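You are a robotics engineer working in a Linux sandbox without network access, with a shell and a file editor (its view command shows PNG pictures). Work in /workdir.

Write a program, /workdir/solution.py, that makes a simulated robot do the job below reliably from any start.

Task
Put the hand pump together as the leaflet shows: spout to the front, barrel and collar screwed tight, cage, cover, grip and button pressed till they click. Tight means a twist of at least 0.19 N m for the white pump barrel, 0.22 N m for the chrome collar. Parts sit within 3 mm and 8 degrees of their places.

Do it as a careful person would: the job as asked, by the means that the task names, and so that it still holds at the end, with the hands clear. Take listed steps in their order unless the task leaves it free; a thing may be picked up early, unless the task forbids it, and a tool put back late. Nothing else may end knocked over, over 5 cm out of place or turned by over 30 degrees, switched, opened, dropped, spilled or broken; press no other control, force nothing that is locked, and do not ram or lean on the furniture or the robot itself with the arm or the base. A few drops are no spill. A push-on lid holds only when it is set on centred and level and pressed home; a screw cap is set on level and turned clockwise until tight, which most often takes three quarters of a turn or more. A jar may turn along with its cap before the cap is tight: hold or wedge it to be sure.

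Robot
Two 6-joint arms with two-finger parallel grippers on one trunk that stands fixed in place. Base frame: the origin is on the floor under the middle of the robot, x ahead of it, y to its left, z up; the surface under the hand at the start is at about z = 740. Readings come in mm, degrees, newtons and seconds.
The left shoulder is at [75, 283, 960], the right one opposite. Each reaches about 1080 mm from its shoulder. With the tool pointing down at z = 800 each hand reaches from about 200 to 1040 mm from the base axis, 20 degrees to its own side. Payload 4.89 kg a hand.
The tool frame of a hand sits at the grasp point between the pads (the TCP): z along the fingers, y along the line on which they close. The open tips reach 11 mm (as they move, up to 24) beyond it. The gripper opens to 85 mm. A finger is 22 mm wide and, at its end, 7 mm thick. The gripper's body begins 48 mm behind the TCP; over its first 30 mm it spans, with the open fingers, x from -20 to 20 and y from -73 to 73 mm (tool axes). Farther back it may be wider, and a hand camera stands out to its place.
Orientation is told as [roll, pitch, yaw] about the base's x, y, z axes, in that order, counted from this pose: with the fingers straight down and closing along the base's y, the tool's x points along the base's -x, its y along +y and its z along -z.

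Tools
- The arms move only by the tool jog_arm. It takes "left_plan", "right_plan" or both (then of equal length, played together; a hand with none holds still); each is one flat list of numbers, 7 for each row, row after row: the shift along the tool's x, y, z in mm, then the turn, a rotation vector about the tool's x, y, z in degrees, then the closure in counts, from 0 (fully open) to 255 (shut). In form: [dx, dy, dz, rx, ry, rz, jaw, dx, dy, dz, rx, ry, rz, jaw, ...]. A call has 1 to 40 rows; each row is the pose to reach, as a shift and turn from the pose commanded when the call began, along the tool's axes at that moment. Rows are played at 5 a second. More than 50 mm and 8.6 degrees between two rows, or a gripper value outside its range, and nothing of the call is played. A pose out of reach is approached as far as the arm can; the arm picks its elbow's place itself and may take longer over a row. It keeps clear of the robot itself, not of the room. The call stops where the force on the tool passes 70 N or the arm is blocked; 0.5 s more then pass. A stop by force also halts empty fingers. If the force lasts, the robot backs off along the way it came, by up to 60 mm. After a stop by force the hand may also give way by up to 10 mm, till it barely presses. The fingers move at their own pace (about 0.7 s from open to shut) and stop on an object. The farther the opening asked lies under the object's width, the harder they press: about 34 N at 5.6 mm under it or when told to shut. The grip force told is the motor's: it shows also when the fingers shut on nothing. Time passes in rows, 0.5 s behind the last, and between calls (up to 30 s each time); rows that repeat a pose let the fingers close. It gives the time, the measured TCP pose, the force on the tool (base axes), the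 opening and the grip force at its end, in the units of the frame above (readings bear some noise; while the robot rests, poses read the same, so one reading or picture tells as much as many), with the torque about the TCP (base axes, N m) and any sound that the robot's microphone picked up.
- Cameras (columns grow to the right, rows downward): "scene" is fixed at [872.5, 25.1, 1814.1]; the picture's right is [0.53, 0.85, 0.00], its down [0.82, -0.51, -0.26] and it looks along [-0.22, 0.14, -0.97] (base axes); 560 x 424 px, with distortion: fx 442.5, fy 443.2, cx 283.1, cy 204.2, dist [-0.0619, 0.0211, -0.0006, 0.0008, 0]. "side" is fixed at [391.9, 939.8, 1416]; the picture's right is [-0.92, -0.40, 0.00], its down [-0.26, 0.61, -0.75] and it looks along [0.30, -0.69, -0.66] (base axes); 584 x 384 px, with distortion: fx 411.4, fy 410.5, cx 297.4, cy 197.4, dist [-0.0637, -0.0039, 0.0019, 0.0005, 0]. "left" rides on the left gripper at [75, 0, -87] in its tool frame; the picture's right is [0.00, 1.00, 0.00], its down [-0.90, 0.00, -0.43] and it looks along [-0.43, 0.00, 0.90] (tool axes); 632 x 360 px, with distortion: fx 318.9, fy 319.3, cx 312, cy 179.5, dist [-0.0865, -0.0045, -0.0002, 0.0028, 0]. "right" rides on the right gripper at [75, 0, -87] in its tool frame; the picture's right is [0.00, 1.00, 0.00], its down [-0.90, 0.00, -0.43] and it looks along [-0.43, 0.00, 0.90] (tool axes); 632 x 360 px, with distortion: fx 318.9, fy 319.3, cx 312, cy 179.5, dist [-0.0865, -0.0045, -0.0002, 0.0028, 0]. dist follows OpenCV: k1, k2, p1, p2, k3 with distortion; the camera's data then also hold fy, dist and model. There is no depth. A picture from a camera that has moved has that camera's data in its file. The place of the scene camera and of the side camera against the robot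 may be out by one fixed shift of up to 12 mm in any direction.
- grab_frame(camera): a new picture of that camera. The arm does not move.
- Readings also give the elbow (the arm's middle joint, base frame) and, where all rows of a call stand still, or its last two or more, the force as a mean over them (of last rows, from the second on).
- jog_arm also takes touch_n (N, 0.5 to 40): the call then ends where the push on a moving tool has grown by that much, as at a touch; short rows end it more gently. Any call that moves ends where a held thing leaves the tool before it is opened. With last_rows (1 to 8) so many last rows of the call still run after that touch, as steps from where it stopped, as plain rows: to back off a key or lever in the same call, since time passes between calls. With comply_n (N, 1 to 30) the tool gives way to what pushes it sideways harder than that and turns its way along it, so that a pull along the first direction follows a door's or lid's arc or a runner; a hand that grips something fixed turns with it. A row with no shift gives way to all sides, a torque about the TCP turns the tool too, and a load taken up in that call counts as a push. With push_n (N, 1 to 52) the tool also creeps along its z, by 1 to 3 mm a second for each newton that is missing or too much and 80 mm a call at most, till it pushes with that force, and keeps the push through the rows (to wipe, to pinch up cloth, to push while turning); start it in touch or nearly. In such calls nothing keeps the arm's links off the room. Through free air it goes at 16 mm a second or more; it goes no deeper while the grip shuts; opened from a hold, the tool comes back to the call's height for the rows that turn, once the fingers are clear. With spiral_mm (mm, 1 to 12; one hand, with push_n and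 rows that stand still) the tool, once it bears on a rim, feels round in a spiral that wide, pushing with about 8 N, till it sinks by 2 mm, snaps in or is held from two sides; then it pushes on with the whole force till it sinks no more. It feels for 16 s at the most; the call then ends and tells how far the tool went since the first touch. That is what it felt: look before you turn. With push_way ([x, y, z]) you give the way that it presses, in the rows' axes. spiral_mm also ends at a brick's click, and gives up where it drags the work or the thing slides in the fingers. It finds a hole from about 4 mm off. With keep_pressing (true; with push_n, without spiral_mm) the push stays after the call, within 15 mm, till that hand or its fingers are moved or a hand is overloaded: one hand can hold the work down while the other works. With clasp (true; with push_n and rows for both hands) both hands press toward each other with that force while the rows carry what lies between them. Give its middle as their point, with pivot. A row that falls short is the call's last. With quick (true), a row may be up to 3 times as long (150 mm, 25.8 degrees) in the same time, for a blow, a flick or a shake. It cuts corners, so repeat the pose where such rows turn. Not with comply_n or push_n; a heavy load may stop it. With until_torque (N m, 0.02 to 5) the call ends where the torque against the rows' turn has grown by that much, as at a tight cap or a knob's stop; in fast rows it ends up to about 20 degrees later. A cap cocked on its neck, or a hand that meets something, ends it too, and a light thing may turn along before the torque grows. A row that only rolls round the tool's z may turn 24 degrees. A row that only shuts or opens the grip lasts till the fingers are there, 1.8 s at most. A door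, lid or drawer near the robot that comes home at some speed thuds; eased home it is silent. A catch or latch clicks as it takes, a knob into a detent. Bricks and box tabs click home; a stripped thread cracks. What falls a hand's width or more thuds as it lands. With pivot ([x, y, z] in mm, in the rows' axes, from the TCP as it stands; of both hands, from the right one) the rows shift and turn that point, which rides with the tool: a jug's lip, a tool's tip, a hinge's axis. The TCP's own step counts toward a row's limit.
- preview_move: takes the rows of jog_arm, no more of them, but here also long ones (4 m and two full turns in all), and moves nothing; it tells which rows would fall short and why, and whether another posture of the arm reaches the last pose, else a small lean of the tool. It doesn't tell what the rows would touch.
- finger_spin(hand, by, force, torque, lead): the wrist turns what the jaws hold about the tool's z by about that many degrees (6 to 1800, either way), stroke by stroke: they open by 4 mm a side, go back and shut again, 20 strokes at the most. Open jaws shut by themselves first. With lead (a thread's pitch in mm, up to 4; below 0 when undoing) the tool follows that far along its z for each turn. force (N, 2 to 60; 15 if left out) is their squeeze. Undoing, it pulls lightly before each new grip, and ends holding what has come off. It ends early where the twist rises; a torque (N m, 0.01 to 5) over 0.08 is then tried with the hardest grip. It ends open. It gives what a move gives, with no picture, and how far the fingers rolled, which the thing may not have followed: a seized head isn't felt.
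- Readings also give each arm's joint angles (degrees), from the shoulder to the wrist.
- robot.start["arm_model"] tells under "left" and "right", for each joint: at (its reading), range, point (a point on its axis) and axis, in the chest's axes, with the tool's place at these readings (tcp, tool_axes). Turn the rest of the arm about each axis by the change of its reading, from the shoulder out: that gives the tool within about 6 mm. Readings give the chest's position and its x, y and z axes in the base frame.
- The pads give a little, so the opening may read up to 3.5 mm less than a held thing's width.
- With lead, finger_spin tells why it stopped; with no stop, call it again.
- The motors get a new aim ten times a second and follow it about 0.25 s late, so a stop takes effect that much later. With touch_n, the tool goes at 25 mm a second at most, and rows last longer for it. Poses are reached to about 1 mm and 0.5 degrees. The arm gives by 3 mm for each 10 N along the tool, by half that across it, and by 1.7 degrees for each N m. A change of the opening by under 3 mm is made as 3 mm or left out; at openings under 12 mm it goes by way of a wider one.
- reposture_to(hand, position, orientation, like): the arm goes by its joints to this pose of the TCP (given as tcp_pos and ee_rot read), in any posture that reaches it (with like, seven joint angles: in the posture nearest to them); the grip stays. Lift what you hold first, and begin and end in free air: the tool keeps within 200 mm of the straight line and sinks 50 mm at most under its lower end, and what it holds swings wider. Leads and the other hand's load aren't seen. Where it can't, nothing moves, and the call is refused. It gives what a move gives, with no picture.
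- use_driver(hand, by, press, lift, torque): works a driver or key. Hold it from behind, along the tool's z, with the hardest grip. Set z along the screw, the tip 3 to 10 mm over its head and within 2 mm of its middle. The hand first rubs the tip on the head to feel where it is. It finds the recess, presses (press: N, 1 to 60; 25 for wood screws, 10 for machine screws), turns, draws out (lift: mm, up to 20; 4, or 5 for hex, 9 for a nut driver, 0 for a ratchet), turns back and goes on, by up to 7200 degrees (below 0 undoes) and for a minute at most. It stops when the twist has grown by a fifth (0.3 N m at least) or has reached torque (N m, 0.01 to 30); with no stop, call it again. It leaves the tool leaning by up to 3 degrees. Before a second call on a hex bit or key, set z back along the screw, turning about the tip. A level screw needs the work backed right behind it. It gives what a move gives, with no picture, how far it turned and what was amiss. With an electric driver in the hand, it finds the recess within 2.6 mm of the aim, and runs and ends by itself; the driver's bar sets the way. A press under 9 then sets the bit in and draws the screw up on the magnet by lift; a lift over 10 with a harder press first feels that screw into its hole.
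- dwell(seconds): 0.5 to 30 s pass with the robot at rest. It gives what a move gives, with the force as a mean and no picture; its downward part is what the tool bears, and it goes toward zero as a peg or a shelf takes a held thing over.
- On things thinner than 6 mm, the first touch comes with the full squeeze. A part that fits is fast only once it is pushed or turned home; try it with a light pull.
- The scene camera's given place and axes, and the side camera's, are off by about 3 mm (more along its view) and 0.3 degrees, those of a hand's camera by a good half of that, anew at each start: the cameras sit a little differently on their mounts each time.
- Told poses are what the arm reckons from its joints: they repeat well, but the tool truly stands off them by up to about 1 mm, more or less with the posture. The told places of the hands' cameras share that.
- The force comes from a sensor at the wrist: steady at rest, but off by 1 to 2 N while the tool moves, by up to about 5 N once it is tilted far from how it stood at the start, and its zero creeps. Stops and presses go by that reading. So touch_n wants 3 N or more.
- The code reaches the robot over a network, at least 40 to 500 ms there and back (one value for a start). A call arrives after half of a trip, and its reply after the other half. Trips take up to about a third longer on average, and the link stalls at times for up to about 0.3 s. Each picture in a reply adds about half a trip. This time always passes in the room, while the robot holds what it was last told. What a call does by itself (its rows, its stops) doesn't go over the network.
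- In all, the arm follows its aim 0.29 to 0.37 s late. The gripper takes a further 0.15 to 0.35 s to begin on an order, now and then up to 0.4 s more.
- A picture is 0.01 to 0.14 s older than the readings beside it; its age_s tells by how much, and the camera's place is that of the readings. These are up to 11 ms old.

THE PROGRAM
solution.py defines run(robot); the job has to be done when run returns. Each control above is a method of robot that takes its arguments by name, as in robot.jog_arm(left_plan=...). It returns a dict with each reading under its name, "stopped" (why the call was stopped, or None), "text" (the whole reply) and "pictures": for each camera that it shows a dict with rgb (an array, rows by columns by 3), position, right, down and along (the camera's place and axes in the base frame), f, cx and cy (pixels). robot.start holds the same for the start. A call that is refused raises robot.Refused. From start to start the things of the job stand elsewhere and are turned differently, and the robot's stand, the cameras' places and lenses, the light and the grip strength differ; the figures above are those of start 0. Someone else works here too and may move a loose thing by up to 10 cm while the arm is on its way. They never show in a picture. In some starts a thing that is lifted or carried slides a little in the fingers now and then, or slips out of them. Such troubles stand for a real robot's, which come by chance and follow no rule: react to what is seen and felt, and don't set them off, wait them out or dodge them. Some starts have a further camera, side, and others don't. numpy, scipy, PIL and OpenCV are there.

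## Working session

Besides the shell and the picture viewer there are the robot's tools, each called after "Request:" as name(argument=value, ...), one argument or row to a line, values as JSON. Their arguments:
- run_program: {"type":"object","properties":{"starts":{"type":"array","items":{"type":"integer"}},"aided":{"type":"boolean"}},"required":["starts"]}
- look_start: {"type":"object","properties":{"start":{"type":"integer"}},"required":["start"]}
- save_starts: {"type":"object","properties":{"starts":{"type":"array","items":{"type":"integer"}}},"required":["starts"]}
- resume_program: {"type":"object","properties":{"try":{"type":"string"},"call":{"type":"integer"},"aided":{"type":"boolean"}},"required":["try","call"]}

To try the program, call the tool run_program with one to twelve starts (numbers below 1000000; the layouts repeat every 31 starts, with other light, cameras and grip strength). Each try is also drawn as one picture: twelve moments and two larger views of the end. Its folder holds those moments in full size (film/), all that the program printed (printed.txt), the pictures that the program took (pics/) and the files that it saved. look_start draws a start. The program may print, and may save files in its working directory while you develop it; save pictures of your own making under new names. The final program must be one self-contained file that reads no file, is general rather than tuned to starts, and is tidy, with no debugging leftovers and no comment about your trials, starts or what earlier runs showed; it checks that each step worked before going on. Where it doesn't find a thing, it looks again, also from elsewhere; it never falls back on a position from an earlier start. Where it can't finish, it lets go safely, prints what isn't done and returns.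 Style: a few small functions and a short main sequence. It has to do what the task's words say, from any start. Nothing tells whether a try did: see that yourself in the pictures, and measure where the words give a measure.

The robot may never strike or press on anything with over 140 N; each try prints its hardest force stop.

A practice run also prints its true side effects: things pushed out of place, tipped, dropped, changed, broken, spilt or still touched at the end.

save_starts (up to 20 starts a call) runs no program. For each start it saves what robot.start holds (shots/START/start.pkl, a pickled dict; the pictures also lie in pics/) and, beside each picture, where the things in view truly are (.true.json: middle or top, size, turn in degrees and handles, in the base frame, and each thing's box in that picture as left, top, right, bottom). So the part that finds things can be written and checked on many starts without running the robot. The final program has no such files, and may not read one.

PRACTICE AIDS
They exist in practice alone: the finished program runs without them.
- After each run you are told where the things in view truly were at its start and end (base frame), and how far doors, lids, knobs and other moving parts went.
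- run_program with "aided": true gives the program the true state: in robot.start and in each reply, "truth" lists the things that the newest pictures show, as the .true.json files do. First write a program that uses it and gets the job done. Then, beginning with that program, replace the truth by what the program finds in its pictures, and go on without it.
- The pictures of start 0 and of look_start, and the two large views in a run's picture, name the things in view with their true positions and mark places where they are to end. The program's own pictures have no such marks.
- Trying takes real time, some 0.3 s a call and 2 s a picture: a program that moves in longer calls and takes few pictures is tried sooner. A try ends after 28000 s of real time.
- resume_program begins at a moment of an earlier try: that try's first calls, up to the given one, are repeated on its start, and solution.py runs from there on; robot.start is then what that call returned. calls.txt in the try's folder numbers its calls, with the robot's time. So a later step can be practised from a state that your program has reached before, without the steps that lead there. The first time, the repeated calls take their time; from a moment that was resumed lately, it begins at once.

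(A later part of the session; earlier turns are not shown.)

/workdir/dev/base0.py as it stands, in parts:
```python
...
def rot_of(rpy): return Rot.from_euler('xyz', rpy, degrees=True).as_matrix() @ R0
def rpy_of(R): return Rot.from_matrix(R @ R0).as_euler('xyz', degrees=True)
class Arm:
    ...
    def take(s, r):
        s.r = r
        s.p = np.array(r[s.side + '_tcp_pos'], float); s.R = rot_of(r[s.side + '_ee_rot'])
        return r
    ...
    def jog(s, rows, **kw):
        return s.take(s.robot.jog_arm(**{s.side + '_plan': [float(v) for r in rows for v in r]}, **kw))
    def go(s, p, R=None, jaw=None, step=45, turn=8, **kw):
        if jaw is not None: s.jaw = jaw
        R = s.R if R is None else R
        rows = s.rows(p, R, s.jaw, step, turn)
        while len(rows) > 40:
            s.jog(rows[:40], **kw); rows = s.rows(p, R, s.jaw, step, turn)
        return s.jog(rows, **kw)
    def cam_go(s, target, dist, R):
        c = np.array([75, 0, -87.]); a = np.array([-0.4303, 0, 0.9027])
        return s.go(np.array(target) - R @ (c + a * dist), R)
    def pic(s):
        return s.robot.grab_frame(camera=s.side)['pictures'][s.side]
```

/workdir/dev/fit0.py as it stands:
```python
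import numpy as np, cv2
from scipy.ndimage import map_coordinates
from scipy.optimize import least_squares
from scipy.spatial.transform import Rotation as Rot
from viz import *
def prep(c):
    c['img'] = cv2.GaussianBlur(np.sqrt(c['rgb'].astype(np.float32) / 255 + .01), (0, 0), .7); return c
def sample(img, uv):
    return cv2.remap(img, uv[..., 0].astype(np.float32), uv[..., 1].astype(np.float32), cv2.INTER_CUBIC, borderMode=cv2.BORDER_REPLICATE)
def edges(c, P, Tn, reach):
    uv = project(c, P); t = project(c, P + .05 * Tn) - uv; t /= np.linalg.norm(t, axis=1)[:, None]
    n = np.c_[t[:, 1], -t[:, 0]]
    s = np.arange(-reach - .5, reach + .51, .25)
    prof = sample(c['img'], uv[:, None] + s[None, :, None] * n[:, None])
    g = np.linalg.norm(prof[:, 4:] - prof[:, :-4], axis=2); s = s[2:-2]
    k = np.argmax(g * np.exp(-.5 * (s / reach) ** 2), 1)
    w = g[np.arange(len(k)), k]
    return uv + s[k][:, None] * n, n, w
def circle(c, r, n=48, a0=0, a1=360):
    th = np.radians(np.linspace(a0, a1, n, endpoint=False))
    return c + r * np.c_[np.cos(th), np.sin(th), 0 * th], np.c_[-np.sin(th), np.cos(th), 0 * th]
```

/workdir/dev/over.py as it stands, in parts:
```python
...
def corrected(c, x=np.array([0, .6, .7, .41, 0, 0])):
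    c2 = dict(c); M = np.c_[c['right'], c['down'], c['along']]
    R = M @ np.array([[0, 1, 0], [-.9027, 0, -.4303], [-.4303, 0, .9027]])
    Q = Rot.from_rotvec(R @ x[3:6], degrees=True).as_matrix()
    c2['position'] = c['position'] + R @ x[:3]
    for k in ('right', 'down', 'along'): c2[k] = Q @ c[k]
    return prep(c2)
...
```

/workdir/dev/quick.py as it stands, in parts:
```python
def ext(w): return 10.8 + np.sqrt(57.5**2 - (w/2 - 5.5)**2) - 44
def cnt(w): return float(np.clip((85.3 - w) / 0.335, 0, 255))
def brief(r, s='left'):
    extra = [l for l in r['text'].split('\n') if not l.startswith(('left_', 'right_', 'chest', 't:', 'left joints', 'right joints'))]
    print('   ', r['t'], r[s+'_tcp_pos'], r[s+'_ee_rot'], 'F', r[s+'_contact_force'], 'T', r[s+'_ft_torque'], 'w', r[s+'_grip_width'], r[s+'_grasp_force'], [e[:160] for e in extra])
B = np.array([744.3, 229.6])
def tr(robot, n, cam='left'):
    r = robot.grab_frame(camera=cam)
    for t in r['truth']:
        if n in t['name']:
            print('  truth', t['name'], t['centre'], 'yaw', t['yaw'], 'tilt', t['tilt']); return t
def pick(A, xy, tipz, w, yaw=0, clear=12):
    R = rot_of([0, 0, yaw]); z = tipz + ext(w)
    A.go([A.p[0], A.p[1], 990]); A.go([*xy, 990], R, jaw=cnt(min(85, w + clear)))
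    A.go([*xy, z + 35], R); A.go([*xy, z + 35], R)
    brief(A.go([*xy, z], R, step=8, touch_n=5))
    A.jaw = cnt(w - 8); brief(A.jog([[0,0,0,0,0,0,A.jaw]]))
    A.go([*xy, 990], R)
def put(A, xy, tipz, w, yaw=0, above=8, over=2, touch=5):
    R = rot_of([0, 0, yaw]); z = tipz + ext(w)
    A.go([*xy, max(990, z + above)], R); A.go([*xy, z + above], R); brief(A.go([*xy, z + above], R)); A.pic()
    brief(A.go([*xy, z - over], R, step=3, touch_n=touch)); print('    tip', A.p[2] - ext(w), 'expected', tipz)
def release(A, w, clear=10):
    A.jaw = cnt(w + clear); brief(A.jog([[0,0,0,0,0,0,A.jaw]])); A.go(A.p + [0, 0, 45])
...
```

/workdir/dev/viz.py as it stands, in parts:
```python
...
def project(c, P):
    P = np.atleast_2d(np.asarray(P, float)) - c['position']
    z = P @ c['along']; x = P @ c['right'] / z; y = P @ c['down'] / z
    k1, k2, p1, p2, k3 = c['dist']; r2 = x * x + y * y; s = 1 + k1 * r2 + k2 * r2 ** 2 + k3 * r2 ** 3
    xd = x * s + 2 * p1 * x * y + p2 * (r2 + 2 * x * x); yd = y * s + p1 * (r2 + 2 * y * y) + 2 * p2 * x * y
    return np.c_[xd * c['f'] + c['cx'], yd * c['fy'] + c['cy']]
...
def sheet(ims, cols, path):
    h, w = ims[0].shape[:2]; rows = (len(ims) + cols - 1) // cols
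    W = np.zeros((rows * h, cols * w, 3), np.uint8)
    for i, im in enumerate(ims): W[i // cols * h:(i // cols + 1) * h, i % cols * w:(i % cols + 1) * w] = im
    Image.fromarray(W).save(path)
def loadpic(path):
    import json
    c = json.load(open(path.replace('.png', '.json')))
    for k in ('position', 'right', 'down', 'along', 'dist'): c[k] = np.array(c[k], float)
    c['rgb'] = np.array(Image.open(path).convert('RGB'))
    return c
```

Request:
resume_program(
  try="011_start0",
  call=187,
  aided=true,
)

```text
start 0: the program ran to its end; ended at 434 s after 42 calls; force stops 0; side effects: none; picture: runs/012_start0/film.png
truly, at the start (base frame, mm): blue valve ball middle [738.0, 129.0, 748.0], turned 131.0 degrees; black gasket middle [678.0, 129.0, 748.0], turned -75.0 degrees; chrome spout middle [685.0, 623.0, 758.0], turned 79.0 degrees; green outlet valve middle [925.0, 129.0, 749.0], turned 128.0 degrees; orange plunger middle [578.0, 36.0, 789.0], turned -95.0 degrees; grey guide bush middle [766.0, -77.0, 756.0], turned -173.0 degrees; red rod seal middle [881.0, 105.0, 750.0], turned 71.0 degrees; yellow ball cage middle [626.0, 3.0, 759.0], turned 95.0 degrees; white pump barrel middle [647.0, 361.0, 767.0], turned -32.0 degrees; chrome valve cover middle [691.0, -155.0, 752.0], turned -5.0 degrees; chrome collar middle [774.0, 70.0, 765.0], turned -90.0 degrees; black ribbed grip middle [712.0, 475.0, 750.0], turned 137.0 degrees; grey grip button middle [779.0, -10.0, 763.0], turned -90.0 degrees; hand pump leaflet middle [893.0, 464.0, 873.0], turned -89.0 degrees; small draining board middle [744.0, -5.0, 750.0], turned -90.0 degrees
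truly, at the end (base frame, mm): black gasket middle [744.0, 230.0, 837.0], turned 15.0 degrees; chrome spout middle [709.0, 230.0, 857.0], turned -90.0 degrees; green outlet valve middle [925.0, 129.0, 749.0], turned 128.0 degrees; orange plunger middle [578.0, 36.0, 789.0], turned -95.0 degrees; grey guide bush middle [766.0, -77.0, 756.0], turned -173.0 degrees; red rod seal middle [881.0, 105.0, 750.0], turned 70.0 degrees; yellow ball cage middle [744.0, 230.0, 811.0], turned 95.0 degrees; white pump barrel middle [744.0, 230.0, 835.0], turned 169.0 degrees; chrome valve cover middle [691.0, -155.0, 752.0], turned -5.0 degrees; chrome collar middle [774.0, 70.0, 765.0], turned -90.0 degrees; black ribbed grip middle [712.0, 475.0, 750.0], turned 137.0 degrees; grey grip button middle [779.0, -10.0, 763.0], turned -90.0 degrees; hand pump leaflet middle [893.0, 464.0, 873.0], turned -89.0 degrees; small draining board middle [744.0, -5.0, 750.0], turned -90.0 degrees
    377.9 [640.2, 264.0, 764.7] [-0.2, 0.0, 0.0] F [-0.6, -0.6, 0.3] T [0.07, -0.09, 0.02] w 19.7 0.1 []
    379.6 [640.2, 263.9, 764.7] [0.4, 0.2, 0.0] F [-0.9, -0.7, 0.5] T [0.09, -0.14, 0.02] w 9.2 33.9 []
  truth black gasket [639.0, 243.0, 897.0] yaw 15.0 tilt 0
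    384.9 [743.5, 248.6, 911.1] [5.7, 0.1, 0.0] F [-0.2, -0.8, -0.2] T [0.11, -0.03, 0.02] w 9.2 34.1 []
  truth black gasket [744.0, 230.0, 886.0] yaw 15.0 tilt 5
    387.8 [744.2, 250.0, 905.3] [5.7, 0.1, 0.0] F [-0.6, -0.4, 0.9] T [0.04, -0.08, 0.03] w 9.2 33.8 ["stopped in row 6 (left hand): the force on the tool changed by as much as was asked; the commanded pose now lies on the row's line, as far along as the tool got"]
  truth black gasket [744.0, 231.0, 880.0] yaw 15.0 tilt 5
    390.5 [744.2, 249.9, 905.5] [6.4, 0.2, 0.0] F [-0.9, -0.8, 0.9] T [0.13, -0.1, 0.01] w 17.3 0.0 []
  truth black gasket [744.0, 230.0, 837.0] yaw 15.0 tilt 0
  truth black gasket [744.0, 230.0, 837.0] yaw 15.0 tilt 0
spout
    403.1 [651.2, 629.2, 769.9] [0.1, -0.1, -10.6] F [-1.0, -0.2, 0.8] T [0.03, -0.15, 0.03] w 72.1 0.0 []
    405.2 [651.2, 629.2, 770.1] [0.1, -0.1, -10.6] F [-0.9, -0.3, 0.9] T [0.04, -0.12, 0.02] w 55.9 32.7 []
  truth chrome spout [685.0, 623.0, 977.0] yaw 78.0 tilt 0
    416.8 [744.3, 229.9, 916.0] [-0.3, 0.1, -179.5] F [-0.3, -0.6, -0.7] T [0.07, -0.07, 0.03] w 55.9 33.4 []
    421.8 [744.3, 229.3, 869.2] [0.1, -0.1, -179.5] F [-0.8, -0.2, 0.9] T [0.05, -0.14, 0.03] w 55.9 33.9 ["stopped in row 17 (left hand): the force on the tool changed by as much as was asked; the commanded pose now lies on the row's line, as far along as the tool go"]
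    tip 849.4849737787082 expected 849
  truth chrome spout [709.0, 230.0, 857.0] yaw -90.0 tilt 0
    423.8 [744.3, 229.3, 869.3] [0.1, -0.1, -179.5] F [-0.8, -0.2, 0.7] T [0.03, -0.12, 0.04] w 65.9 0.1 []
  truth chrome spout [709.0, 230.0, 857.0] yaw -90.0 tilt 1
```

```bash
cd /workdir
tail -1 runs/012_start0/calls.txt; cat dev/base0.py dev/quick.py > solution.py; cat >> solution.py <<'E'
def run(robot):
    L = Arm(robot, 'left'); L.jaw = cnt(66); out = []
    def side():
        L.go([B[0] - 60, B[1], 990]); L.cam_go([*B, 885], 170, rot_of([0, -25, 0])); out.append(L.pic()); L.go([B[0] - 60, B[1], 990])
    print('plunger')
    pick(L, [578, 36], 815, 12, clear=20); out.append(L.pic())
    put(L, B, 822 + 75, 12, above=65); release(L, 12); tr(robot, 'plunger')
    print('bush'); pick(L, [766, -77], 756, 37); out.append(L.pic())
    put(L, B, 880 + 1.5, 37, above=52); release(L, 37); tr(robot, 'bush')
    print('seal'); pick(L, [881, 105], 748.6, 25); tr(robot, 'seal'); out.append(L.pic())
    put(L, B, 889.6, 25, above=36); tr(robot, 'seal'); release(L, 25); tr(robot, 'seal'); side()
    pickle.dump(out, open('g.pkl', 'wb'))
E
```

```text
229 433.4 s grab_frame
```

Request:
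resume_program(
  try="012_start0",
  call=229,
  aided=true,
)

```text
start 0: the program ran to its end; ended at 519 s after 54 calls; force stops 0; side effects: none; picture: runs/013_start0/film.png
truly, at the start (base frame, mm): blue valve ball middle [738.0, 129.0, 748.0], turned 131.0 degrees; black gasket middle [678.0, 129.0, 748.0], turned -75.0 degrees; chrome spout middle [685.0, 623.0, 758.0], turned 79.0 degrees; green outlet valve middle [925.0, 129.0, 749.0], turned 128.0 degrees; orange plunger middle [578.0, 36.0, 789.0], turned -95.0 degrees; grey guide bush middle [766.0, -77.0, 756.0], turned -173.0 degrees; red rod seal middle [881.0, 105.0, 750.0], turned 71.0 degrees; yellow ball cage middle [626.0, 3.0, 759.0], turned 95.0 degrees; white pump barrel middle [647.0, 361.0, 767.0], turned -32.0 degrees; chrome valve cover middle [691.0, -155.0, 752.0], turned -5.0 degrees; chrome collar middle [774.0, 70.0, 765.0], turned -90.0 degrees; black ribbed grip middle [712.0, 475.0, 750.0], turned 137.0 degrees; grey grip button middle [779.0, -10.0, 763.0], turned -90.0 degrees; hand pump leaflet middle [893.0, 464.0, 873.0], turned -89.0 degrees; small draining board middle [744.0, -5.0, 750.0], turned -90.0 degrees
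truly, at the end (base frame, mm): black gasket middle [744.0, 230.0, 837.0], turned 15.0 degrees; chrome spout middle [709.0, 230.0, 857.0], turned -90.0 degrees; green outlet valve middle [925.0, 129.0, 749.0], turned 128.0 degrees; orange plunger middle [744.0, 230.0, 871.0], turned -96.0 degrees; grey guide bush middle [745.0, 230.0, 881.0], turned -171.0 degrees; red rod seal middle [881.0, 105.0, 750.0], turned 70.0 degrees; white pump barrel middle [744.0, 230.0, 835.0], turned 169.0 degrees; chrome valve cover middle [691.0, -155.0, 752.0], turned -5.0 degrees; chrome collar middle [774.0, 70.0, 765.0], turned -90.0 degrees; black ribbed grip middle [712.0, 475.0, 750.0], turned 137.0 degrees; grey grip button middle [779.0, -10.0, 763.0], turned -90.0 degrees; small draining board middle [744.0, -5.0, 750.0], turned -90.0 degrees; hand pump leaflet middle [893.0, 464.0, 873.0], turned -89.0 degrees
lunger
    441.9 [577.3, 36.6, 839.6] [0.2, -0.1, 0.0] F [-0.4, -1.1, 0.7] T [0.15, -0.08, 0.03] w 32.1 0.1 []
    443.4 [577.3, 36.6, 839.6] [-0.2, 0.2, 0.0] F [-0.9, -0.8, 0.2] T [0.11, -0.12, 0.02] w 11.9 21.6 []
    450.0 [744.5, 229.6, 986.7] [-0.1, 0.3, 0.0] F [-1.2, -0.3, 0.1] T [0.04, -0.18, 0.02] w 11.9 22.2 []
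    456.3 [744.2, 229.6, 921.3] [0.0, 0.3, 0.0] F [-0.5, -0.2, 0.9] T [0.02, -0.09, 0.02] w 11.9 22.2 ["stopped in row 23 (left hand): the force on the tool changed by as much as was asked; the commanded pose now lies on the row's line, as far along as the tool go"]
    tip 897.0021739541397 expected 897
    457.8 [744.2, 229.6, 921.3] [0.0, 0.3, 0.0] F [-0.5, -0.6, 0.3] T [0.08, -0.06, 0.03] w 21.6 0.0 []
  truth orange plunger [744.0, 230.0, 871.0] yaw -96.0 tilt 0
bush
    468.2 [765.6, -77.6, 778.7] [-0.1, 0.3, 0.0] F [-0.5, -0.9, 0.5] T [0.13, -0.08, 0.03] w 48.9 0.1 []
    470.3 [765.6, -77.6, 779.0] [-0.1, 0.3, 0.0] F [-0.4, -0.9, 0.5] T [0.12, -0.06, 0.03] w 36.7 33.2 []
    478.3 [744.3, 229.4, 955.5] [-0.1, -0.1, 0.0] F [-0.4, -0.7, 0.1] T [0.09, -0.06, 0.01] w 36.7 33.3 []
    483.2 [744.5, 229.5, 909.5] [0.1, 0.4, 0.0] F [-0.7, -1.3, 0.5] T [0.15, -0.05, 0.02] w 36.5 33.4 ["stopped in row 18 (left hand): the force on the tool changed by as much as was asked; the commanded pose now lies on the row's line, as far along as the tool go"]
    tip 886.6888403976493 expected 881.5
    484.7 [744.5, 229.5, 909.6] [0.1, 0.4, 0.0] F [0.2, -0.8, 0.4] T [0.12, 0.03, 0.03] w 47.5 0.1 []
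  truth grey guide bush [744.0, 230.0, 881.0] yaw -171.0 tilt 0
seal
    496.6 [881.4, 105.2, 778.7] [0.3, -0.2, 0.0] F [-0.9, -0.1, 0.3] T [0.06, -0.12, 0.02] w 37.5 0.1 ["stopped in row 5 (left hand): the force on the tool changed by as much as was asked; the commanded pose now lies on the row's line, as far along as the tool got"]
    498.3 [881.4, 105.2, 778.8] [0.3, -0.2, 0.0] F [-1.1, -0.8, -0.2] T [0.11, -0.17, 0.03] w 17.6 0.1 []
  truth red rod seal [881.0, 105.0, 750.0] yaw 70.0 tilt 0
    505.4 [744.1, 229.8, 949.7] [0.2, -0.4, 0.0] F [-0.4, -1.0, 0.2] T [0.15, -0.05, 0.01] w 17.6 0.0 []
    509.4 [744.6, 229.5, 913.2] [0.0, 0.2, 0.0] F [-0.9, -0.6, 5.0] T [0.07, -0.06, 0.03] w 17.6 0.0 []
    tip 889.3276774609619 expected 889.6
  truth red rod seal [881.0, 105.0, 750.0] yaw 70.0 tilt 0
    512.0 [744.7, 229.5, 913.2] [0.0, 0.3, 0.0] F [-0.5, -0.9, 0.5] T [0.12, -0.06, 0.03] w 35.6 0.2 []
  truth red rod seal [881.0, 105.0, 750.0] yaw 70.0 tilt 0
```

```bash
cd /workdir; tail -1 runs/013_start0/calls.txt; cat dev/base0.py dev/quick.py > solution.py; cat >> solution.py <<'E'
def run(robot):
    L = Arm(robot, 'left'); L.jaw = cnt(35); out = []
    print('seal'); pick(L, [881.3, 105], 748.6, 25, yaw=90, clear=8); t = tr(robot, 'seal'); out.append(L.pic())
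    brief(L.jog([[0,0,0,0,0,0,L.jaw]] * 10)); tr(robot, 'seal')
    if t and t['centre'][2] > 800:
        put(L, B, 889.6, 25, above=36); tr(robot, 'seal'); release(L, 25); tr(robot, 'seal')
    L.jaw = 0
    for x, y in ((700, 60), (700, -70), (810, 0)):
        L.go([x, y, 930], rot_of([0, 0, 0])); L.jog([[0,0,0,0,0,0,L.jaw]]); out.append(L.pic())
    L.cam_go([800, 40, 750], 170, rot_of([0, -35, 0])); out.append(L.pic())
    L.cam_go([720, -60, 750], 170, rot_of([0, -35, 0])); out.append(L.pic()); L.go([700, 0, 950], rot_of([0, 0, 0]))
    pickle.dump(out, open('g.pkl', 'wb'))
E
```

```text
283 518.6 s jog_arm
```

Request:
resume_program(
  try="013_start0",
  call=283,
  aided=true,
)

```text
start 0: the program ran to its end; ended at 568 s after 34 calls; force stops 0; side effects: none; picture: runs/014_start0/film.png
truly, at the start (base frame, mm): blue valve ball middle [738.0, 129.0, 748.0], turned 131.0 degrees; black gasket middle [678.0, 129.0, 748.0], turned -75.0 degrees; chrome spout middle [685.0, 623.0, 758.0], turned 79.0 degrees; green outlet valve middle [925.0, 129.0, 749.0], turned 128.0 degrees; orange plunger middle [578.0, 36.0, 789.0], turned -95.0 degrees; grey guide bush middle [766.0, -77.0, 756.0], turned -173.0 degrees; red rod seal middle [881.0, 105.0, 750.0], turned 71.0 degrees; yellow ball cage middle [626.0, 3.0, 759.0], turned 95.0 degrees; white pump barrel middle [647.0, 361.0, 767.0], turned -32.0 degrees; chrome valve cover middle [691.0, -155.0, 752.0], turned -5.0 degrees; chrome collar middle [774.0, 70.0, 765.0], turned -90.0 degrees; black ribbed grip middle [712.0, 475.0, 750.0], turned 137.0 degrees; grey grip button middle [779.0, -10.0, 763.0], turned -90.0 degrees; hand pump leaflet middle [893.0, 464.0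, 873.0], turned -89.0 degrees; small draining board middle [744.0, -5.0, 750.0], turned -90.0 degrees
truly, at the end (base frame, mm): black gasket middle [744.0, 230.0, 837.0], turned 15.0 degrees; chrome spout middle [709.0, 230.0, 857.0], turned -90.0 degrees; green outlet valve middle [925.0, 129.0, 749.0], turned 128.0 degrees; orange plunger middle [744.0, 230.0, 871.0], turned -96.0 degrees; grey guide bush middle [744.0, 230.0, 881.0], turned -171.0 degrees; red rod seal middle [744.0, 230.0, 917.0], turned -18.0 degrees; white pump barrel middle [744.0, 230.0, 835.0], turned 169.0 degrees; chrome valve cover middle [691.0, -155.0, 752.0], turned -5.0 degrees; chrome collar middle [774.0, 70.0, 765.0], turned -90.0 degrees; black ribbed grip middle [712.0, 475.0, 750.0], turned 137.0 degrees; grey grip button middle [779.0, -10.0, 763.0], turned -90.0 degrees; small draining board middle [744.0, -5.0, 750.0], turned -90.0 degrees
seal
    528.6 [881.2, 105.2, 772.9] [0.3, 0.1, 89.8] F [-0.9, -0.8, 0.3] T [0.11, -0.14, 0.04] w 32.4 0.1 []
    530.9 [881.2, 105.1, 773.3] [0.2, 0.1, 89.8] F [-1.3, -0.5, 3.2] T [0.08, -0.12, 0.03] w 19.7 12.3 []
  truth red rod seal [881.0, 105.0, 966.0] yaw 73.0 tilt 0
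    538.4 [880.4, 105.7, 989.8] [-0.1, 0.2, 90.3] F [-0.5, -0.7, -0.1] T [0.09, -0.07, 0.01] w 19.7 12.1 []
  truth red rod seal [881.0, 105.0, 967.0] yaw 73.0 tilt 0
    544.4 [744.5, 229.2, 949.6] [0.1, 0.3, -0.3] F [-0.1, -1.4, 0.3] T [0.21, -0.03, 0.03] w 19.7 12.0 []
    546.7 [744.8, 229.1, 943.1] [0.1, 0.2, 0.0] F [0.0, -0.7, 1.1] T [0.08, 0.0, 0.02] w 24.0 33.8 ["stopped in row 5 (left hand): the force on the tool changed by as much as was asked; the commanded pose now lies on the row's line, as far along as the tool got"]
    tip 919.2276774609619 expected 889.6
  truth red rod seal [743.0, 230.0, 921.0] yaw -17.0 tilt 2
    548.7 [744.0, 229.7, 942.9] [0.1, 0.2, 0.0] F [-0.4, -1.1, 0.0] T [0.17, -0.06, 0.01] w 35.1 0.0 []
  truth red rod seal [744.0, 230.0, 917.0] yaw -18.0 tilt 22
```

```bash
cd /workdir; python3 - <<'E'
import sys,glob; sys.path.insert(0,'dev')
from over import *
out=pickle.load(open('runs/014_start0/g.pkl','rb'))
fs=sorted(glob.glob('runs/014_start0/pics/*left.png'))
print(fs)
ims=[cv2.resize(loadpic(f)['rgb'][170:290,232:392],None,fx=3,fy=3,interpolation=cv2.INTER_CUBIC) for f in fs[-9:-5]]
sheet(ims,4,'pics/a.png')
# board ortho at z=757, 2 px/mm; image right = -y, down = -x
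xs=np.arange(900,590,-.5); ys=np.arange(130,-140,-.5)
X,Y=np.meshgrid(xs,ys,indexing='ij')
ims=[]
for c in out[1:4]:
    c=corrected(c); uv=project(c,np.c_[X.ravel(),Y.ravel(),np.full(X.size,757)]).reshape(*X.shape,2).astype(np.float32)
    im=cv2.remap(c['rgb'],uv[...,0],uv[...,1],cv2.INTER_CUBIC)
    for x in range(600,901,50): cv2.putText(im,str(x),(0,int((900-x)*2)+4),0,.4,(255,255,0)); cv2.line(im,(30,int((900-x)*2)),(36,int((900-x)*2)),(255,255,0))
    for y in range(-100,130,50): cv2.putText(im,str(y),(int((130-y)*2)-8,615),0,.4,(255,255,0)); cv2.line(im,(int((130-y)*2),596),(int((130-y)*2),604),(255,255,0))
    ims.append(im)
sheet(ims,3,'pics/b.png')
a=np.array(Image.open('pics/a.png'));b=np.array(Image.open('pics/b.png'))
c=np.hstack([out[4]['rgb'],out[5]['rgb']])
W=np.zeros((a.shape[0]+b.shape[0]+360,1920,3),np.uint8);W[:360]=a;W[360:360+b.shape[0],:b.shape[1]]=b;W[-360:,:1264]=c
Image.fromarray(W).save('pics/a.png')
E
```

```text
['runs/014_start0/pics/339_left.png', 'runs/014_start0/pics/340_left.png', 'runs/014_start0/pics/343_left.png', 'runs/014_start0/pics/347_left.png', 'runs/014_start0/pics/349_left.png', 'runs/014_start0/pics/352_left.png', 'runs/014_start0/pics/355_left.png', 'runs/014_start0/pics/358_left.png', 'runs/014_start0/pics/361_left.png', 'runs/014_start0/pics/363_left.png', 'runs/014_start0/pics/365_left.png']
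```

View /workdir/pics/a.png

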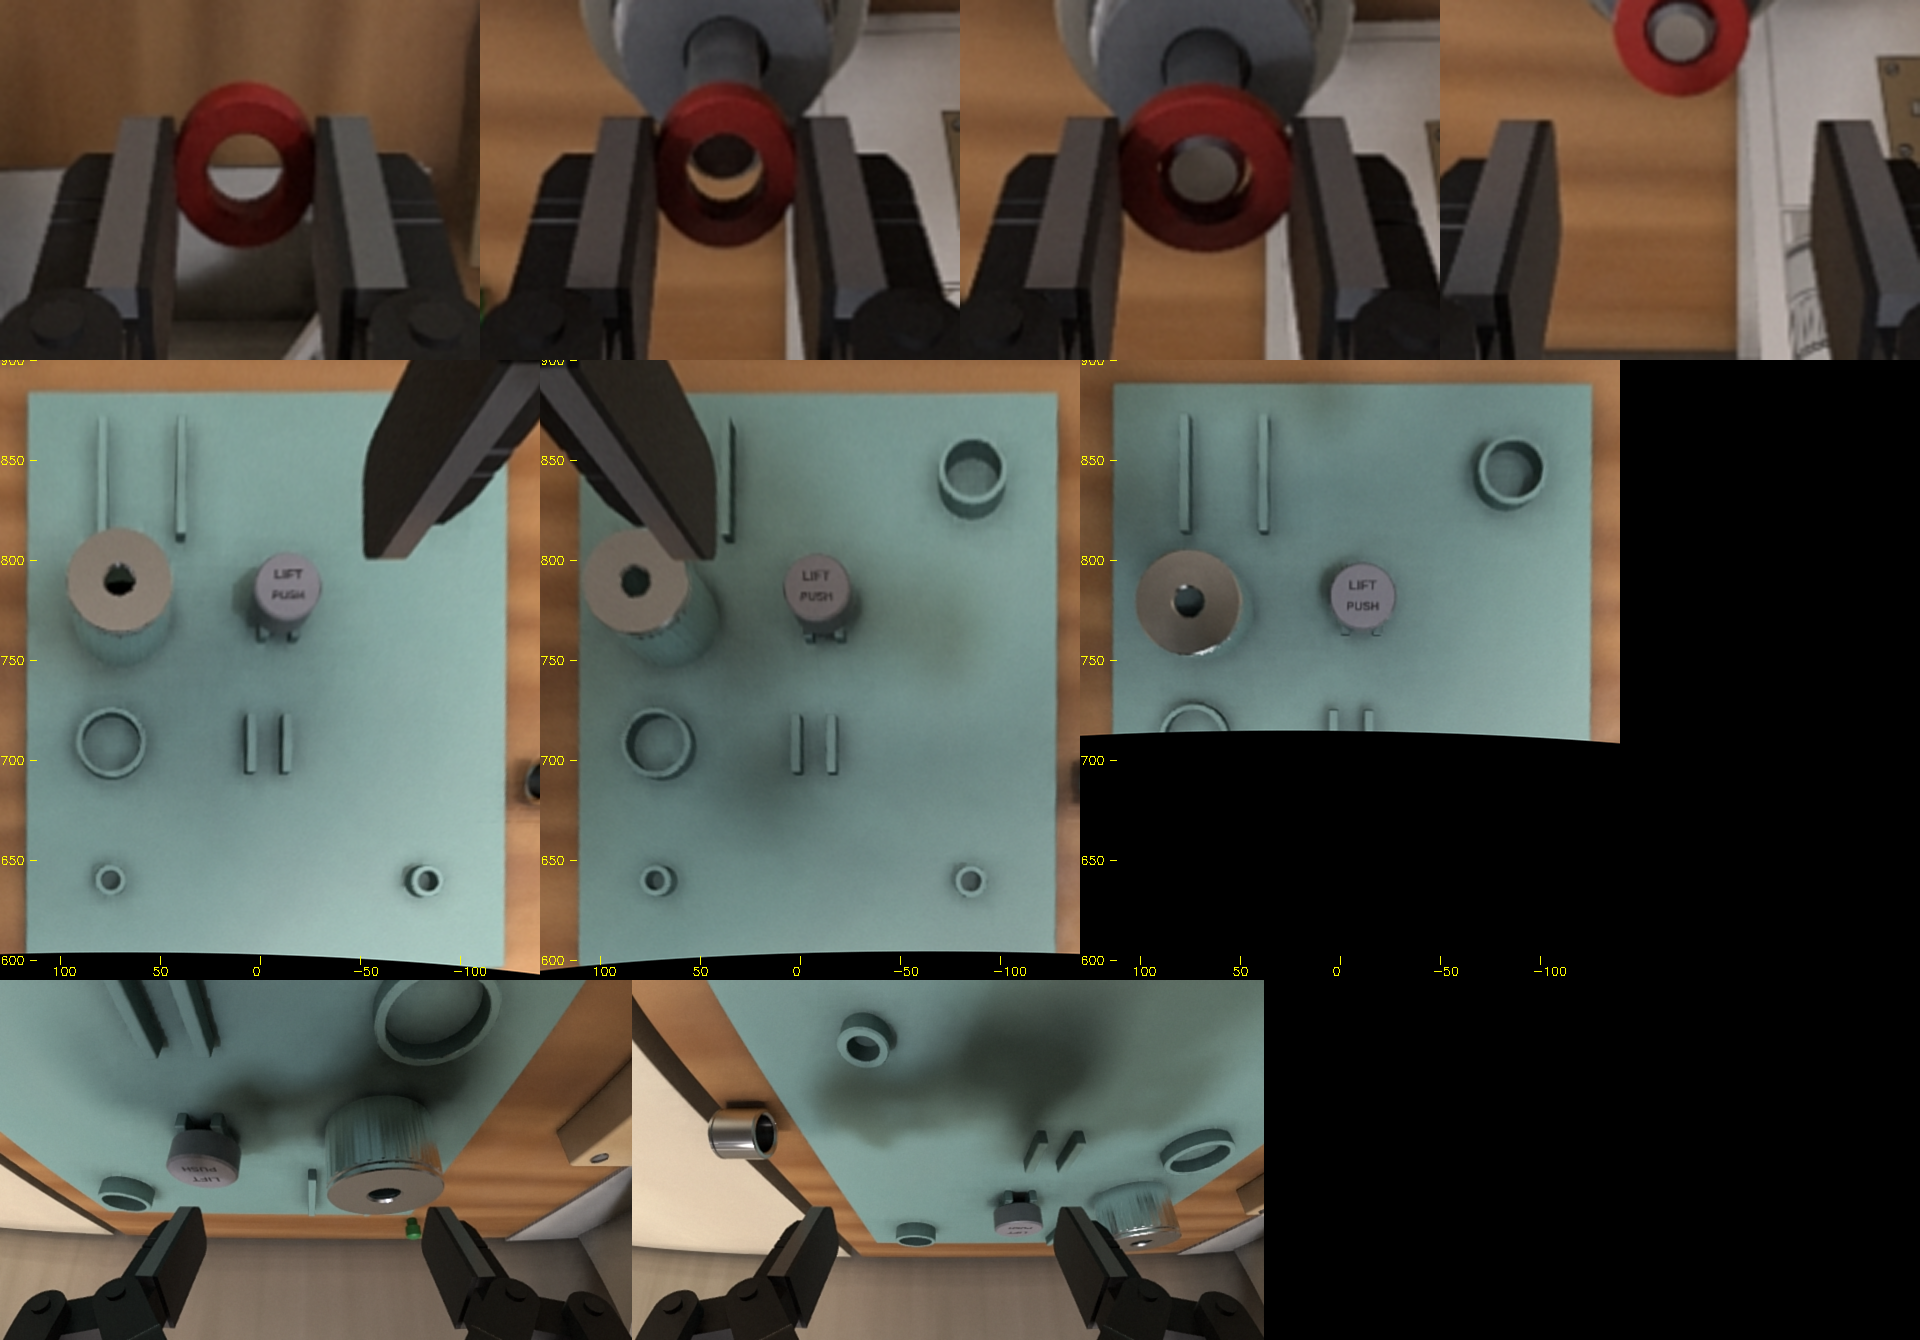

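```bash
cd /workdir
tail -1 runs/014_start0/calls.txt; cat dev/base0.py dev/quick.py > solution.py; cat >> solution.py <<'E'
def run(robot):
    L = Arm(robot, 'left'); L.jaw = cnt(15); out = []
    R = rot_of([0, 0, 0])
    L.go([*B, 970], R); brief(L.go([*B, 910], R, step=3, touch_n=8)); print('tip', L.p[2] - ext(15)); tr(robot, 'seal'); L.go([*B, 990])
    print('collar'); pick(L, [774, 70], 762, 47, yaw=90, clear=14); out.append(L.pic())
    put(L, B, 880, 47, above=62, over=10); tr(robot, 'collar')
    L.go(L.p, rot_of([0, 0, 0]))
    for k in range(4):
        L.jaw = cnt(56); L.jog([[0,0,0,0,0,0,L.jaw]])
        room = L.r["left joints allow a turn about the tool's z of"] if "left joints allow a turn about the tool's z of" in L.r else None
        q = L.r['left_joint angles'][6]; print('q', q, room)
        back = -150 if k == 0 else -300
        n = int(abs(back) // 23) + 1
        L.jog([[0,0,0,0,0,back * (i + 1) / n, L.jaw] for i in range(n)])
        L.jaw = cnt(38); brief(L.jog([[0,0,0,0,0,0,L.jaw]]))
        n = 20
        r = L.jog([[0,0,2 * 300 / 360 * (i + 1) / n,0,0,300 * (i + 1) / n, L.jaw] for i in range(n)], until_torque=0.3); brief(r); tr(robot, 'collar')
        if r['stopped']: break
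    pickle.dump(out, open('g.pkl', 'wb'))
E
```

```text
317 568.3 s jog_arm
```

Request:
resume_program(
  try="014_start0",
  call=317,
  aided=true,
)

```text
start 0: the program ran to its end; ended at 651 s after 39 calls; force stops 0; side effects: hp collar is still touched; picture: runs/015_start0/film.png
truly, at the start (base frame, mm): blue valve ball middle [738.0, 129.0, 748.0], turned 131.0 degrees; black gasket middle [678.0, 129.0, 748.0], turned -75.0 degrees; chrome spout middle [685.0, 623.0, 758.0], turned 79.0 degrees; green outlet valve middle [925.0, 129.0, 749.0], turned 128.0 degrees; orange plunger middle [578.0, 36.0, 789.0], turned -95.0 degrees; grey guide bush middle [766.0, -77.0, 756.0], turned -173.0 degrees; red rod seal middle [881.0, 105.0, 750.0], turned 71.0 degrees; yellow ball cage middle [626.0, 3.0, 759.0], turned 95.0 degrees; white pump barrel middle [647.0, 361.0, 767.0], turned -32.0 degrees; chrome valve cover middle [691.0, -155.0, 752.0], turned -5.0 degrees; chrome collar middle [774.0, 70.0, 765.0], turned -90.0 degrees; black ribbed grip middle [712.0, 475.0, 750.0], turned 137.0 degrees; grey grip button middle [779.0, -10.0, 763.0], turned -90.0 degrees; hand pump leaflet middle [893.0, 464.0, 873.0], turned -89.0 degrees; small draining board middle [744.0, -5.0, 750.0], turned -90.0 degrees
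truly, at the end (base frame, mm): black gasket middle [744.0, 230.0, 837.0], turned 29.0 degrees; chrome spout middle [711.0, 222.0, 857.0], turned -78.0 degrees; green outlet valve middle [925.0, 129.0, 749.0], turned 128.0 degrees; orange plunger middle [744.0, 230.0, 871.0], turned -96.0 degrees; grey guide bush middle [744.0, 230.0, 881.0], turned -157.0 degrees; red rod seal middle [744.0, 230.0, 892.0], turned 1.0 degrees; white pump barrel middle [744.0, 230.0, 835.0], turned -177.0 degrees; chrome valve cover middle [691.0, -155.0, 752.0], turned -5.0 degrees; chrome collar middle [744.0, 230.0, 884.0], turned -174.0 degrees; black ribbed grip middle [712.0, 475.0, 750.0], turned 137.0 degrees; grey grip button middle [779.0, -10.0, 763.0], turned -90.0 degrees; small draining board middle [744.0, -5.0, 750.0], turned -90.0 degrees; hand pump leaflet middle [893.0, 464.0, 873.0], turned -89.0 degrees
    575.3 [744.6, 229.2, 918.1] [0.0, 0.0, 0.0] F [-0.8, -1.0, 1.1] T [0.12, -0.04, 0.03] w 15.7 0.0 ["stopped in row 20 (left hand): the force on the tool changed by as much as was asked; the commanded pose now lies on the row's line, as far along as the tool go"]
tip 893.834793135324
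  truth red rod seal [744.0, 230.0, 891.0] yaw -13.0 tilt 0
collar
    586.7 [774.0, 70.8, 783.7] [-0.1, -0.3, 90.3] F [-0.1, -0.8, 0.1] T [0.1, -0.02, 0.02] w 60.8 0.0 []
    588.2 [774.7, 70.1, 783.5] [-0.2, -0.3, 90.3] F [0.3, -1.0, -0.2] T [0.12, 0.04, 0.03] w 48.1 28.2 []
    596.4 [745.0, 229.1, 962.3] [-0.3, 0.2, -0.1] F [-0.2, -0.5, 0.2] T [0.06, -0.02, 0.02] w 48.1 27.6 []
    601.7 [745.0, 229.2, 908.8] [-0.3, -0.1, -0.1] F [2.4, -2.3, 1.1] T [0.07, -0.05, 0.04] w 48.1 28.1 ["stopped in row 20 (left hand): the force on the tool changed by as much as was asked; the commanded pose now lies on the row's line, as far along as the tool go"]
    tip 887.3900192272511 expected 880
  truth chrome collar [744.0, 230.0, 890.0] yaw 179.0 tilt 0
q 5.3 [180.0, -170.0]
    609.1 [744.2, 229.2, 908.8] [-0.1, -0.3, 150.2] F [-0.9, -2.1, 0.6] T [0.0, 0.03, 0.02] w 48.1 30.5 []
    614.0 [744.0, 229.2, 907.4] [-0.1, -0.1, -149.6] F [-0.2, -4.4, 0.3] T [-0.13, -0.23, 0.06] w 48.1 30.3 []
  truth chrome collar [744.0, 230.0, 888.0] yaw -120.0 tilt 0
q -144.9 [30.0, -320.0]
    622.0 [743.8, 229.6, 907.5] [-0.1, -0.5, 150.2] F [-1.7, -3.8, 1.0] T [0.16, -0.02, 0.01] w 48.1 30.5 []
    626.9 [743.8, 228.9, 905.7] [-0.1, -0.1, -149.7] F [-2.1, -2.9, 0.7] T [-0.01, -0.21, 0.06] w 48.1 30.3 []
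  truth chrome collar [744.0, 230.0, 887.0] yaw -60.0 tilt 0
q -145.2 [30.0, -320.0]
    634.3 [744.0, 229.6, 905.6] [0.0, -0.5, 150.1] F [-0.9, -3.0, 0.3] T [0.02, 0.09, 0.02] w 48.1 30.1 []
    639.3 [743.7, 229.0, 903.9] [0.0, -0.1, -149.9] F [-1.6, -2.5, -0.1] T [-0.05, -0.13, 0.05] w 48.1 30.7 []
  truth chrome collar [744.0, 230.0, 885.0] yaw -1.0 tilt 0
q -144.9 [30.0, -320.0]
    646.5 [743.7, 229.3, 904.3] [-0.3, -0.5, 150.0] F [-1.4, -3.7, 1.1] T [0.11, 0.04, 0.02] w 48.1 30.6 []
    650.1 [743.7, 229.6, 903.1] [0.0, 0.3, -39.7] F [-3.5, -0.3, 1.7] T [0.39, -0.04, -0.21] w 46.4 26.1 ['stopped in row 15 (left hand): the torque grew by the amount asked; the commanded pose is now the measured one']
  truth chrome collar [744.0, 230.0, 884.0] yaw -174.0 tilt 0
```

```bash
cd /workdir
tail -1 runs/015_start0/calls.txt; cat dev/base0.py dev/quick.py > solution.py; cat >> solution.py <<'E'
def run(robot):
    L = Arm(robot, 'left'); L.jaw = cnt(38); out = []
    R = rot_of([0, 0, 0])
    for tq in (.3, .4, .6):
        r = robot.finger_spin(hand='left', by=200, force=30, torque=tq, lead=2); L.take(r); brief(r)
        for t in robot.grab_frame(camera='scene')['truth']:
            if any(k in t['name'] for k in ('collar', 'barrel', 'spout')): print(t['name'], t['centre'], t['yaw'])
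            if 'spout' in t['name']: y = np.radians(t['yaw'])
    L.jaw = cnt(66); L.go(L.p + [0, 0, 70]); L.go(L.p, R)
    S = B + 55 * np.array([np.sin(y), -np.cos(y)])
    print('valve', S)
    L.go([880, 129, 860], R, jaw=cnt(24)); L.go([925, 129, 800], R); L.go([925, 129, 800], R)
    brief(L.go([925, 129, 749 + 24.3], R, step=8, touch_n=5)); L.jaw = cnt(5); brief(L.jog([[0,0,0,0,0,0,L.jaw]])); L.go([915, 129, 820]); L.go([840, 129, 960]); out.append(L.pic())
    put(L, S, 877, 13, above=14, over=10); tr(robot, 'valve'); release(L, 13); tr(robot, 'valve'); out.append(L.pic())
    print('cover')
    c = np.array([691, -155, 752.]); a = np.array([0, -1., 0]); ph = np.radians(50); zt = -np.cos(ph) * a - np.sin(ph) * np.array([0, 0, 1.])
    yt = np.array([-1., 0, 0]); R1 = np.c_[np.cross(yt, zt), yt, zt]; print(rpy_of(R1))
    p = c - zt * (ext(24) - 5)
    L.go([680, 0, 990]); L.go(p - zt * 50, R1, jaw=cnt(38)); brief(L.r); out.append(L.pic())
    brief(L.go(p, R1, step=6, touch_n=5)); L.jaw = cnt(16); brief(L.jog([[0,0,0,0,0,0,L.jaw]])); L.go(p + [0, 0, 80]); tr(robot, 'cover'); out.append(L.pic())
    pickle.dump(out, open('g.pkl', 'wb'))
E
```

```text
356 650.5 s grab_frame
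```

Request:
resume_program(
  try="015_start0",
  call=356,
  aided=true,
)

```text
start 0: the program ran to its end; ended at 732 s after 34 calls; force stops 0; side effects: none; picture: runs/016_start0/film.png
truly, at the start (base frame, mm): blue valve ball middle [738.0, 129.0, 748.0], turned 131.0 degrees; black gasket middle [678.0, 129.0, 748.0], turned -75.0 degrees; chrome spout middle [685.0, 623.0, 758.0], turned 79.0 degrees; green outlet valve middle [925.0, 129.0, 749.0], turned 128.0 degrees; orange plunger middle [578.0, 36.0, 789.0], turned -95.0 degrees; grey guide bush middle [766.0, -77.0, 756.0], turned -173.0 degrees; red rod seal middle [881.0, 105.0, 750.0], turned 71.0 degrees; yellow ball cage middle [626.0, 3.0, 759.0], turned 95.0 degrees; white pump barrel middle [647.0, 361.0, 767.0], turned -32.0 degrees; chrome valve cover middle [691.0, -155.0, 752.0], turned -5.0 degrees; chrome collar middle [774.0, 70.0, 765.0], turned -90.0 degrees; black ribbed grip middle [712.0, 475.0, 750.0], turned 137.0 degrees; grey grip button middle [779.0, -10.0, 763.0], turned -90.0 degrees; hand pump leaflet middle [893.0, 464.0, 873.0], turned -89.0 degrees; small draining board middle [744.0, -5.0, 750.0], turned -90.0 degrees
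truly, at the end (base frame, mm): black gasket middle [744.0, 230.0, 837.0], turned 15.0 degrees; chrome spout middle [710.0, 231.0, 857.0], turned -92.0 degrees; green outlet valve middle [688.0, 231.0, 876.0], turned 125.0 degrees; orange plunger middle [744.0, 230.0, 871.0], turned -96.0 degrees; grey guide bush middle [744.0, 230.0, 881.0], turned -171.0 degrees; red rod seal middle [744.0, 230.0, 892.0], turned -13.0 degrees; white pump barrel middle [744.0, 230.0, 835.0], turned 169.0 degrees; chrome valve cover middle [691.0, -155.0, 752.0], turned -5.0 degrees; chrome collar middle [744.0, 230.0, 884.0], turned 165.0 degrees; black ribbed grip middle [712.0, 475.0, 750.0], turned 137.0 degrees; grey grip button middle [779.0, -10.0, 763.0], turned -90.0 degrees; small draining board middle [744.0, -5.0, 750.0], turned -90.0 degrees
0.0 ['fingers rolled: 0.0', 'strokes: 2', 'stopped: the twist at the wrist rose to the torque asked for']
chrome spout [710.0, 228.0, 857.0] -87.0
white pump barrel [744.0, 230.0, 835.0] 173.0
chrome collar [744.0, 230.0, 884.0] 176.0
    677.9 [743.4, 229.7, 903.3] [0.1, 0.2, -56.0] F [-0.2, -1.4, 0.0] T [0.18, -0.01, 0.01] w 69.7 0.1 ['fingers rolled: 0.0', 'strokes: 2', 'stopped: the twist at the wrist rose to the torque asked for']
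chrome spout [710.0, 229.0, 857.0] -90.0
white pump barrel [744.0, 230.0, 835.0] 170.0
chrome collar [744.0, 230.0, 884.0] 169.0
    692.3 [743.7, 229.4, 903.4] [-0.1, 0.2, -60.3] F [0.2, -1.0, 0.6] T [0.13, 0.02, 0.02] w 68.9 0.1 ['fingers rolled: 0.0', 'strokes: 2', 'stopped: the twist at the wrist rose to the torque asked for']
chrome spout [710.0, 231.0, 857.0] -92.0
white pump barrel [744.0, 230.0, 835.0] 169.0
chrome collar [744.0, 230.0, 884.0] 165.0
valve [689.33350451 231.51947232]
    703.6 [925.2, 129.1, 774.5] [-0.1, 0.1, 0.0] F [0.3, -0.9, 0.4] T [0.11, 0.03, 0.03] w 24.3 0.0 []
    705.2 [925.3, 129.0, 774.7] [0.3, -0.2, 0.0] F [0.8, -0.8, 0.9] T [0.11, 0.05, 0.02] w 12.7 22.8 []
    713.1 [689.7, 231.4, 914.9] [0.1, 0.1, 0.0] F [-0.4, -1.0, 0.4] T [0.13, -0.04, 0.03] w 12.7 23.1 []
    715.4 [690.0, 231.5, 908.2] [0.1, 0.1, 0.0] F [-0.3, -1.3, 0.8] T [0.17, 0.01, 0.03] w 12.7 23.0 ["stopped in row 5 (left hand): the force on the tool changed by as much as was asked; the commanded pose now lies on the row's line, as far along as the tool got"]
    tip 883.9086963097897 expected 877
  truth green outlet valve [689.0, 232.0, 882.0] yaw 129.0 tilt 1
    717.3 [689.2, 231.9, 908.3] [0.1, 0.1, 0.0] F [0.1, -1.2, 0.3] T [0.17, 0.01, 0.02] w 22.7 0.1 []
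  truth green outlet valve [688.0, 231.0, 876.0] yaw 125.0 tilt 0
cover
[  0. -40.  90.]
    725.3 [688.0, -146.9, 852.5] [6.9, -30.2, 63.7] F [-1.0, -1.6, 0.6] T [0.14, -0.11, 0.01] w 37.5 0.1 ['left hand out of reach, approached as far as the arm can: row 10 (row 10: joint 3 at its end (1 is at the shoulder); short by 8.0 mm and 3.0 degrees)']
    728.1 [685.8, -147.0, 845.9] [6.4, -30.7, 64.9] F [-1.0, -2.4, 0.5] T [0.24, -0.1, 0.03] w 37.5 0.2 ['left hand out of reach, approached as far as the arm can: row 2 (row 2: joint 3 at its end (1 is at the shoulder); short by 6.0 mm and 2.0 degrees)']
    729.6 [685.8, -147.0, 845.9] [6.4, -30.7, 64.9] F [-0.7, -2.3, 0.7] T [0.22, -0.06, 0.06] w 15.7 0.1 []
  truth chrome valve cover [691.0, -155.0, 752.0] yaw -5.0 tilt 89
```

```bash
cd /workdir; head -12 $(ls -d runs/* | tail -1)/printed.txt | cut -c1-250
```

```text
    664.0 [743.4, 229.4, 903.1] [0.1, 0.2, -47.4] F [-0.3, -0.8, 0.1] T [0.1, -0.04, 0.02] w 69.7 0.0 ['fingers rolled: 0.0', 'strokes: 2', 'stopped: the twist at the wrist rose to the torque asked for']
chrome spout [710.0, 228.0, 857.0] -87.0
white pump barrel [744.0, 230.0, 835.0] 173.0
chrome collar [744.0, 230.0, 884.0] 176.0
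    677.9 [743.4, 229.7, 903.3] [0.1, 0.2, -56.0] F [-0.2, -1.4, 0.0] T [0.18, -0.01, 0.01] w 69.7 0.1 ['fingers rolled: 0.0', 'strokes: 2', 'stopped: the twist at the wrist rose to the torque asked for']
chrome spout [710.0, 229.0, 857.0] -90.0
white pump barrel [744.0, 230.0, 835.0] 170.0
chrome collar [744.0, 230.0, 884.0] 169.0
    692.3 [743.7, 229.4, 903.4] [-0.1, 0.2, -60.3] F [0.2, -1.0, 0.6] T [0.13, 0.02, 0.02] w 68.9 0.1 ['fingers rolled: 0.0', 'strokes: 2', 'stopped: the twist at the wrist rose to the torque asked for']
chrome spout [710.0, 231.0, 857.0] -92.0
white pump barrel [744.0, 230.0, 835.0] 169.0
chrome collar [744.0, 230.0, 884.0] 165.0
```

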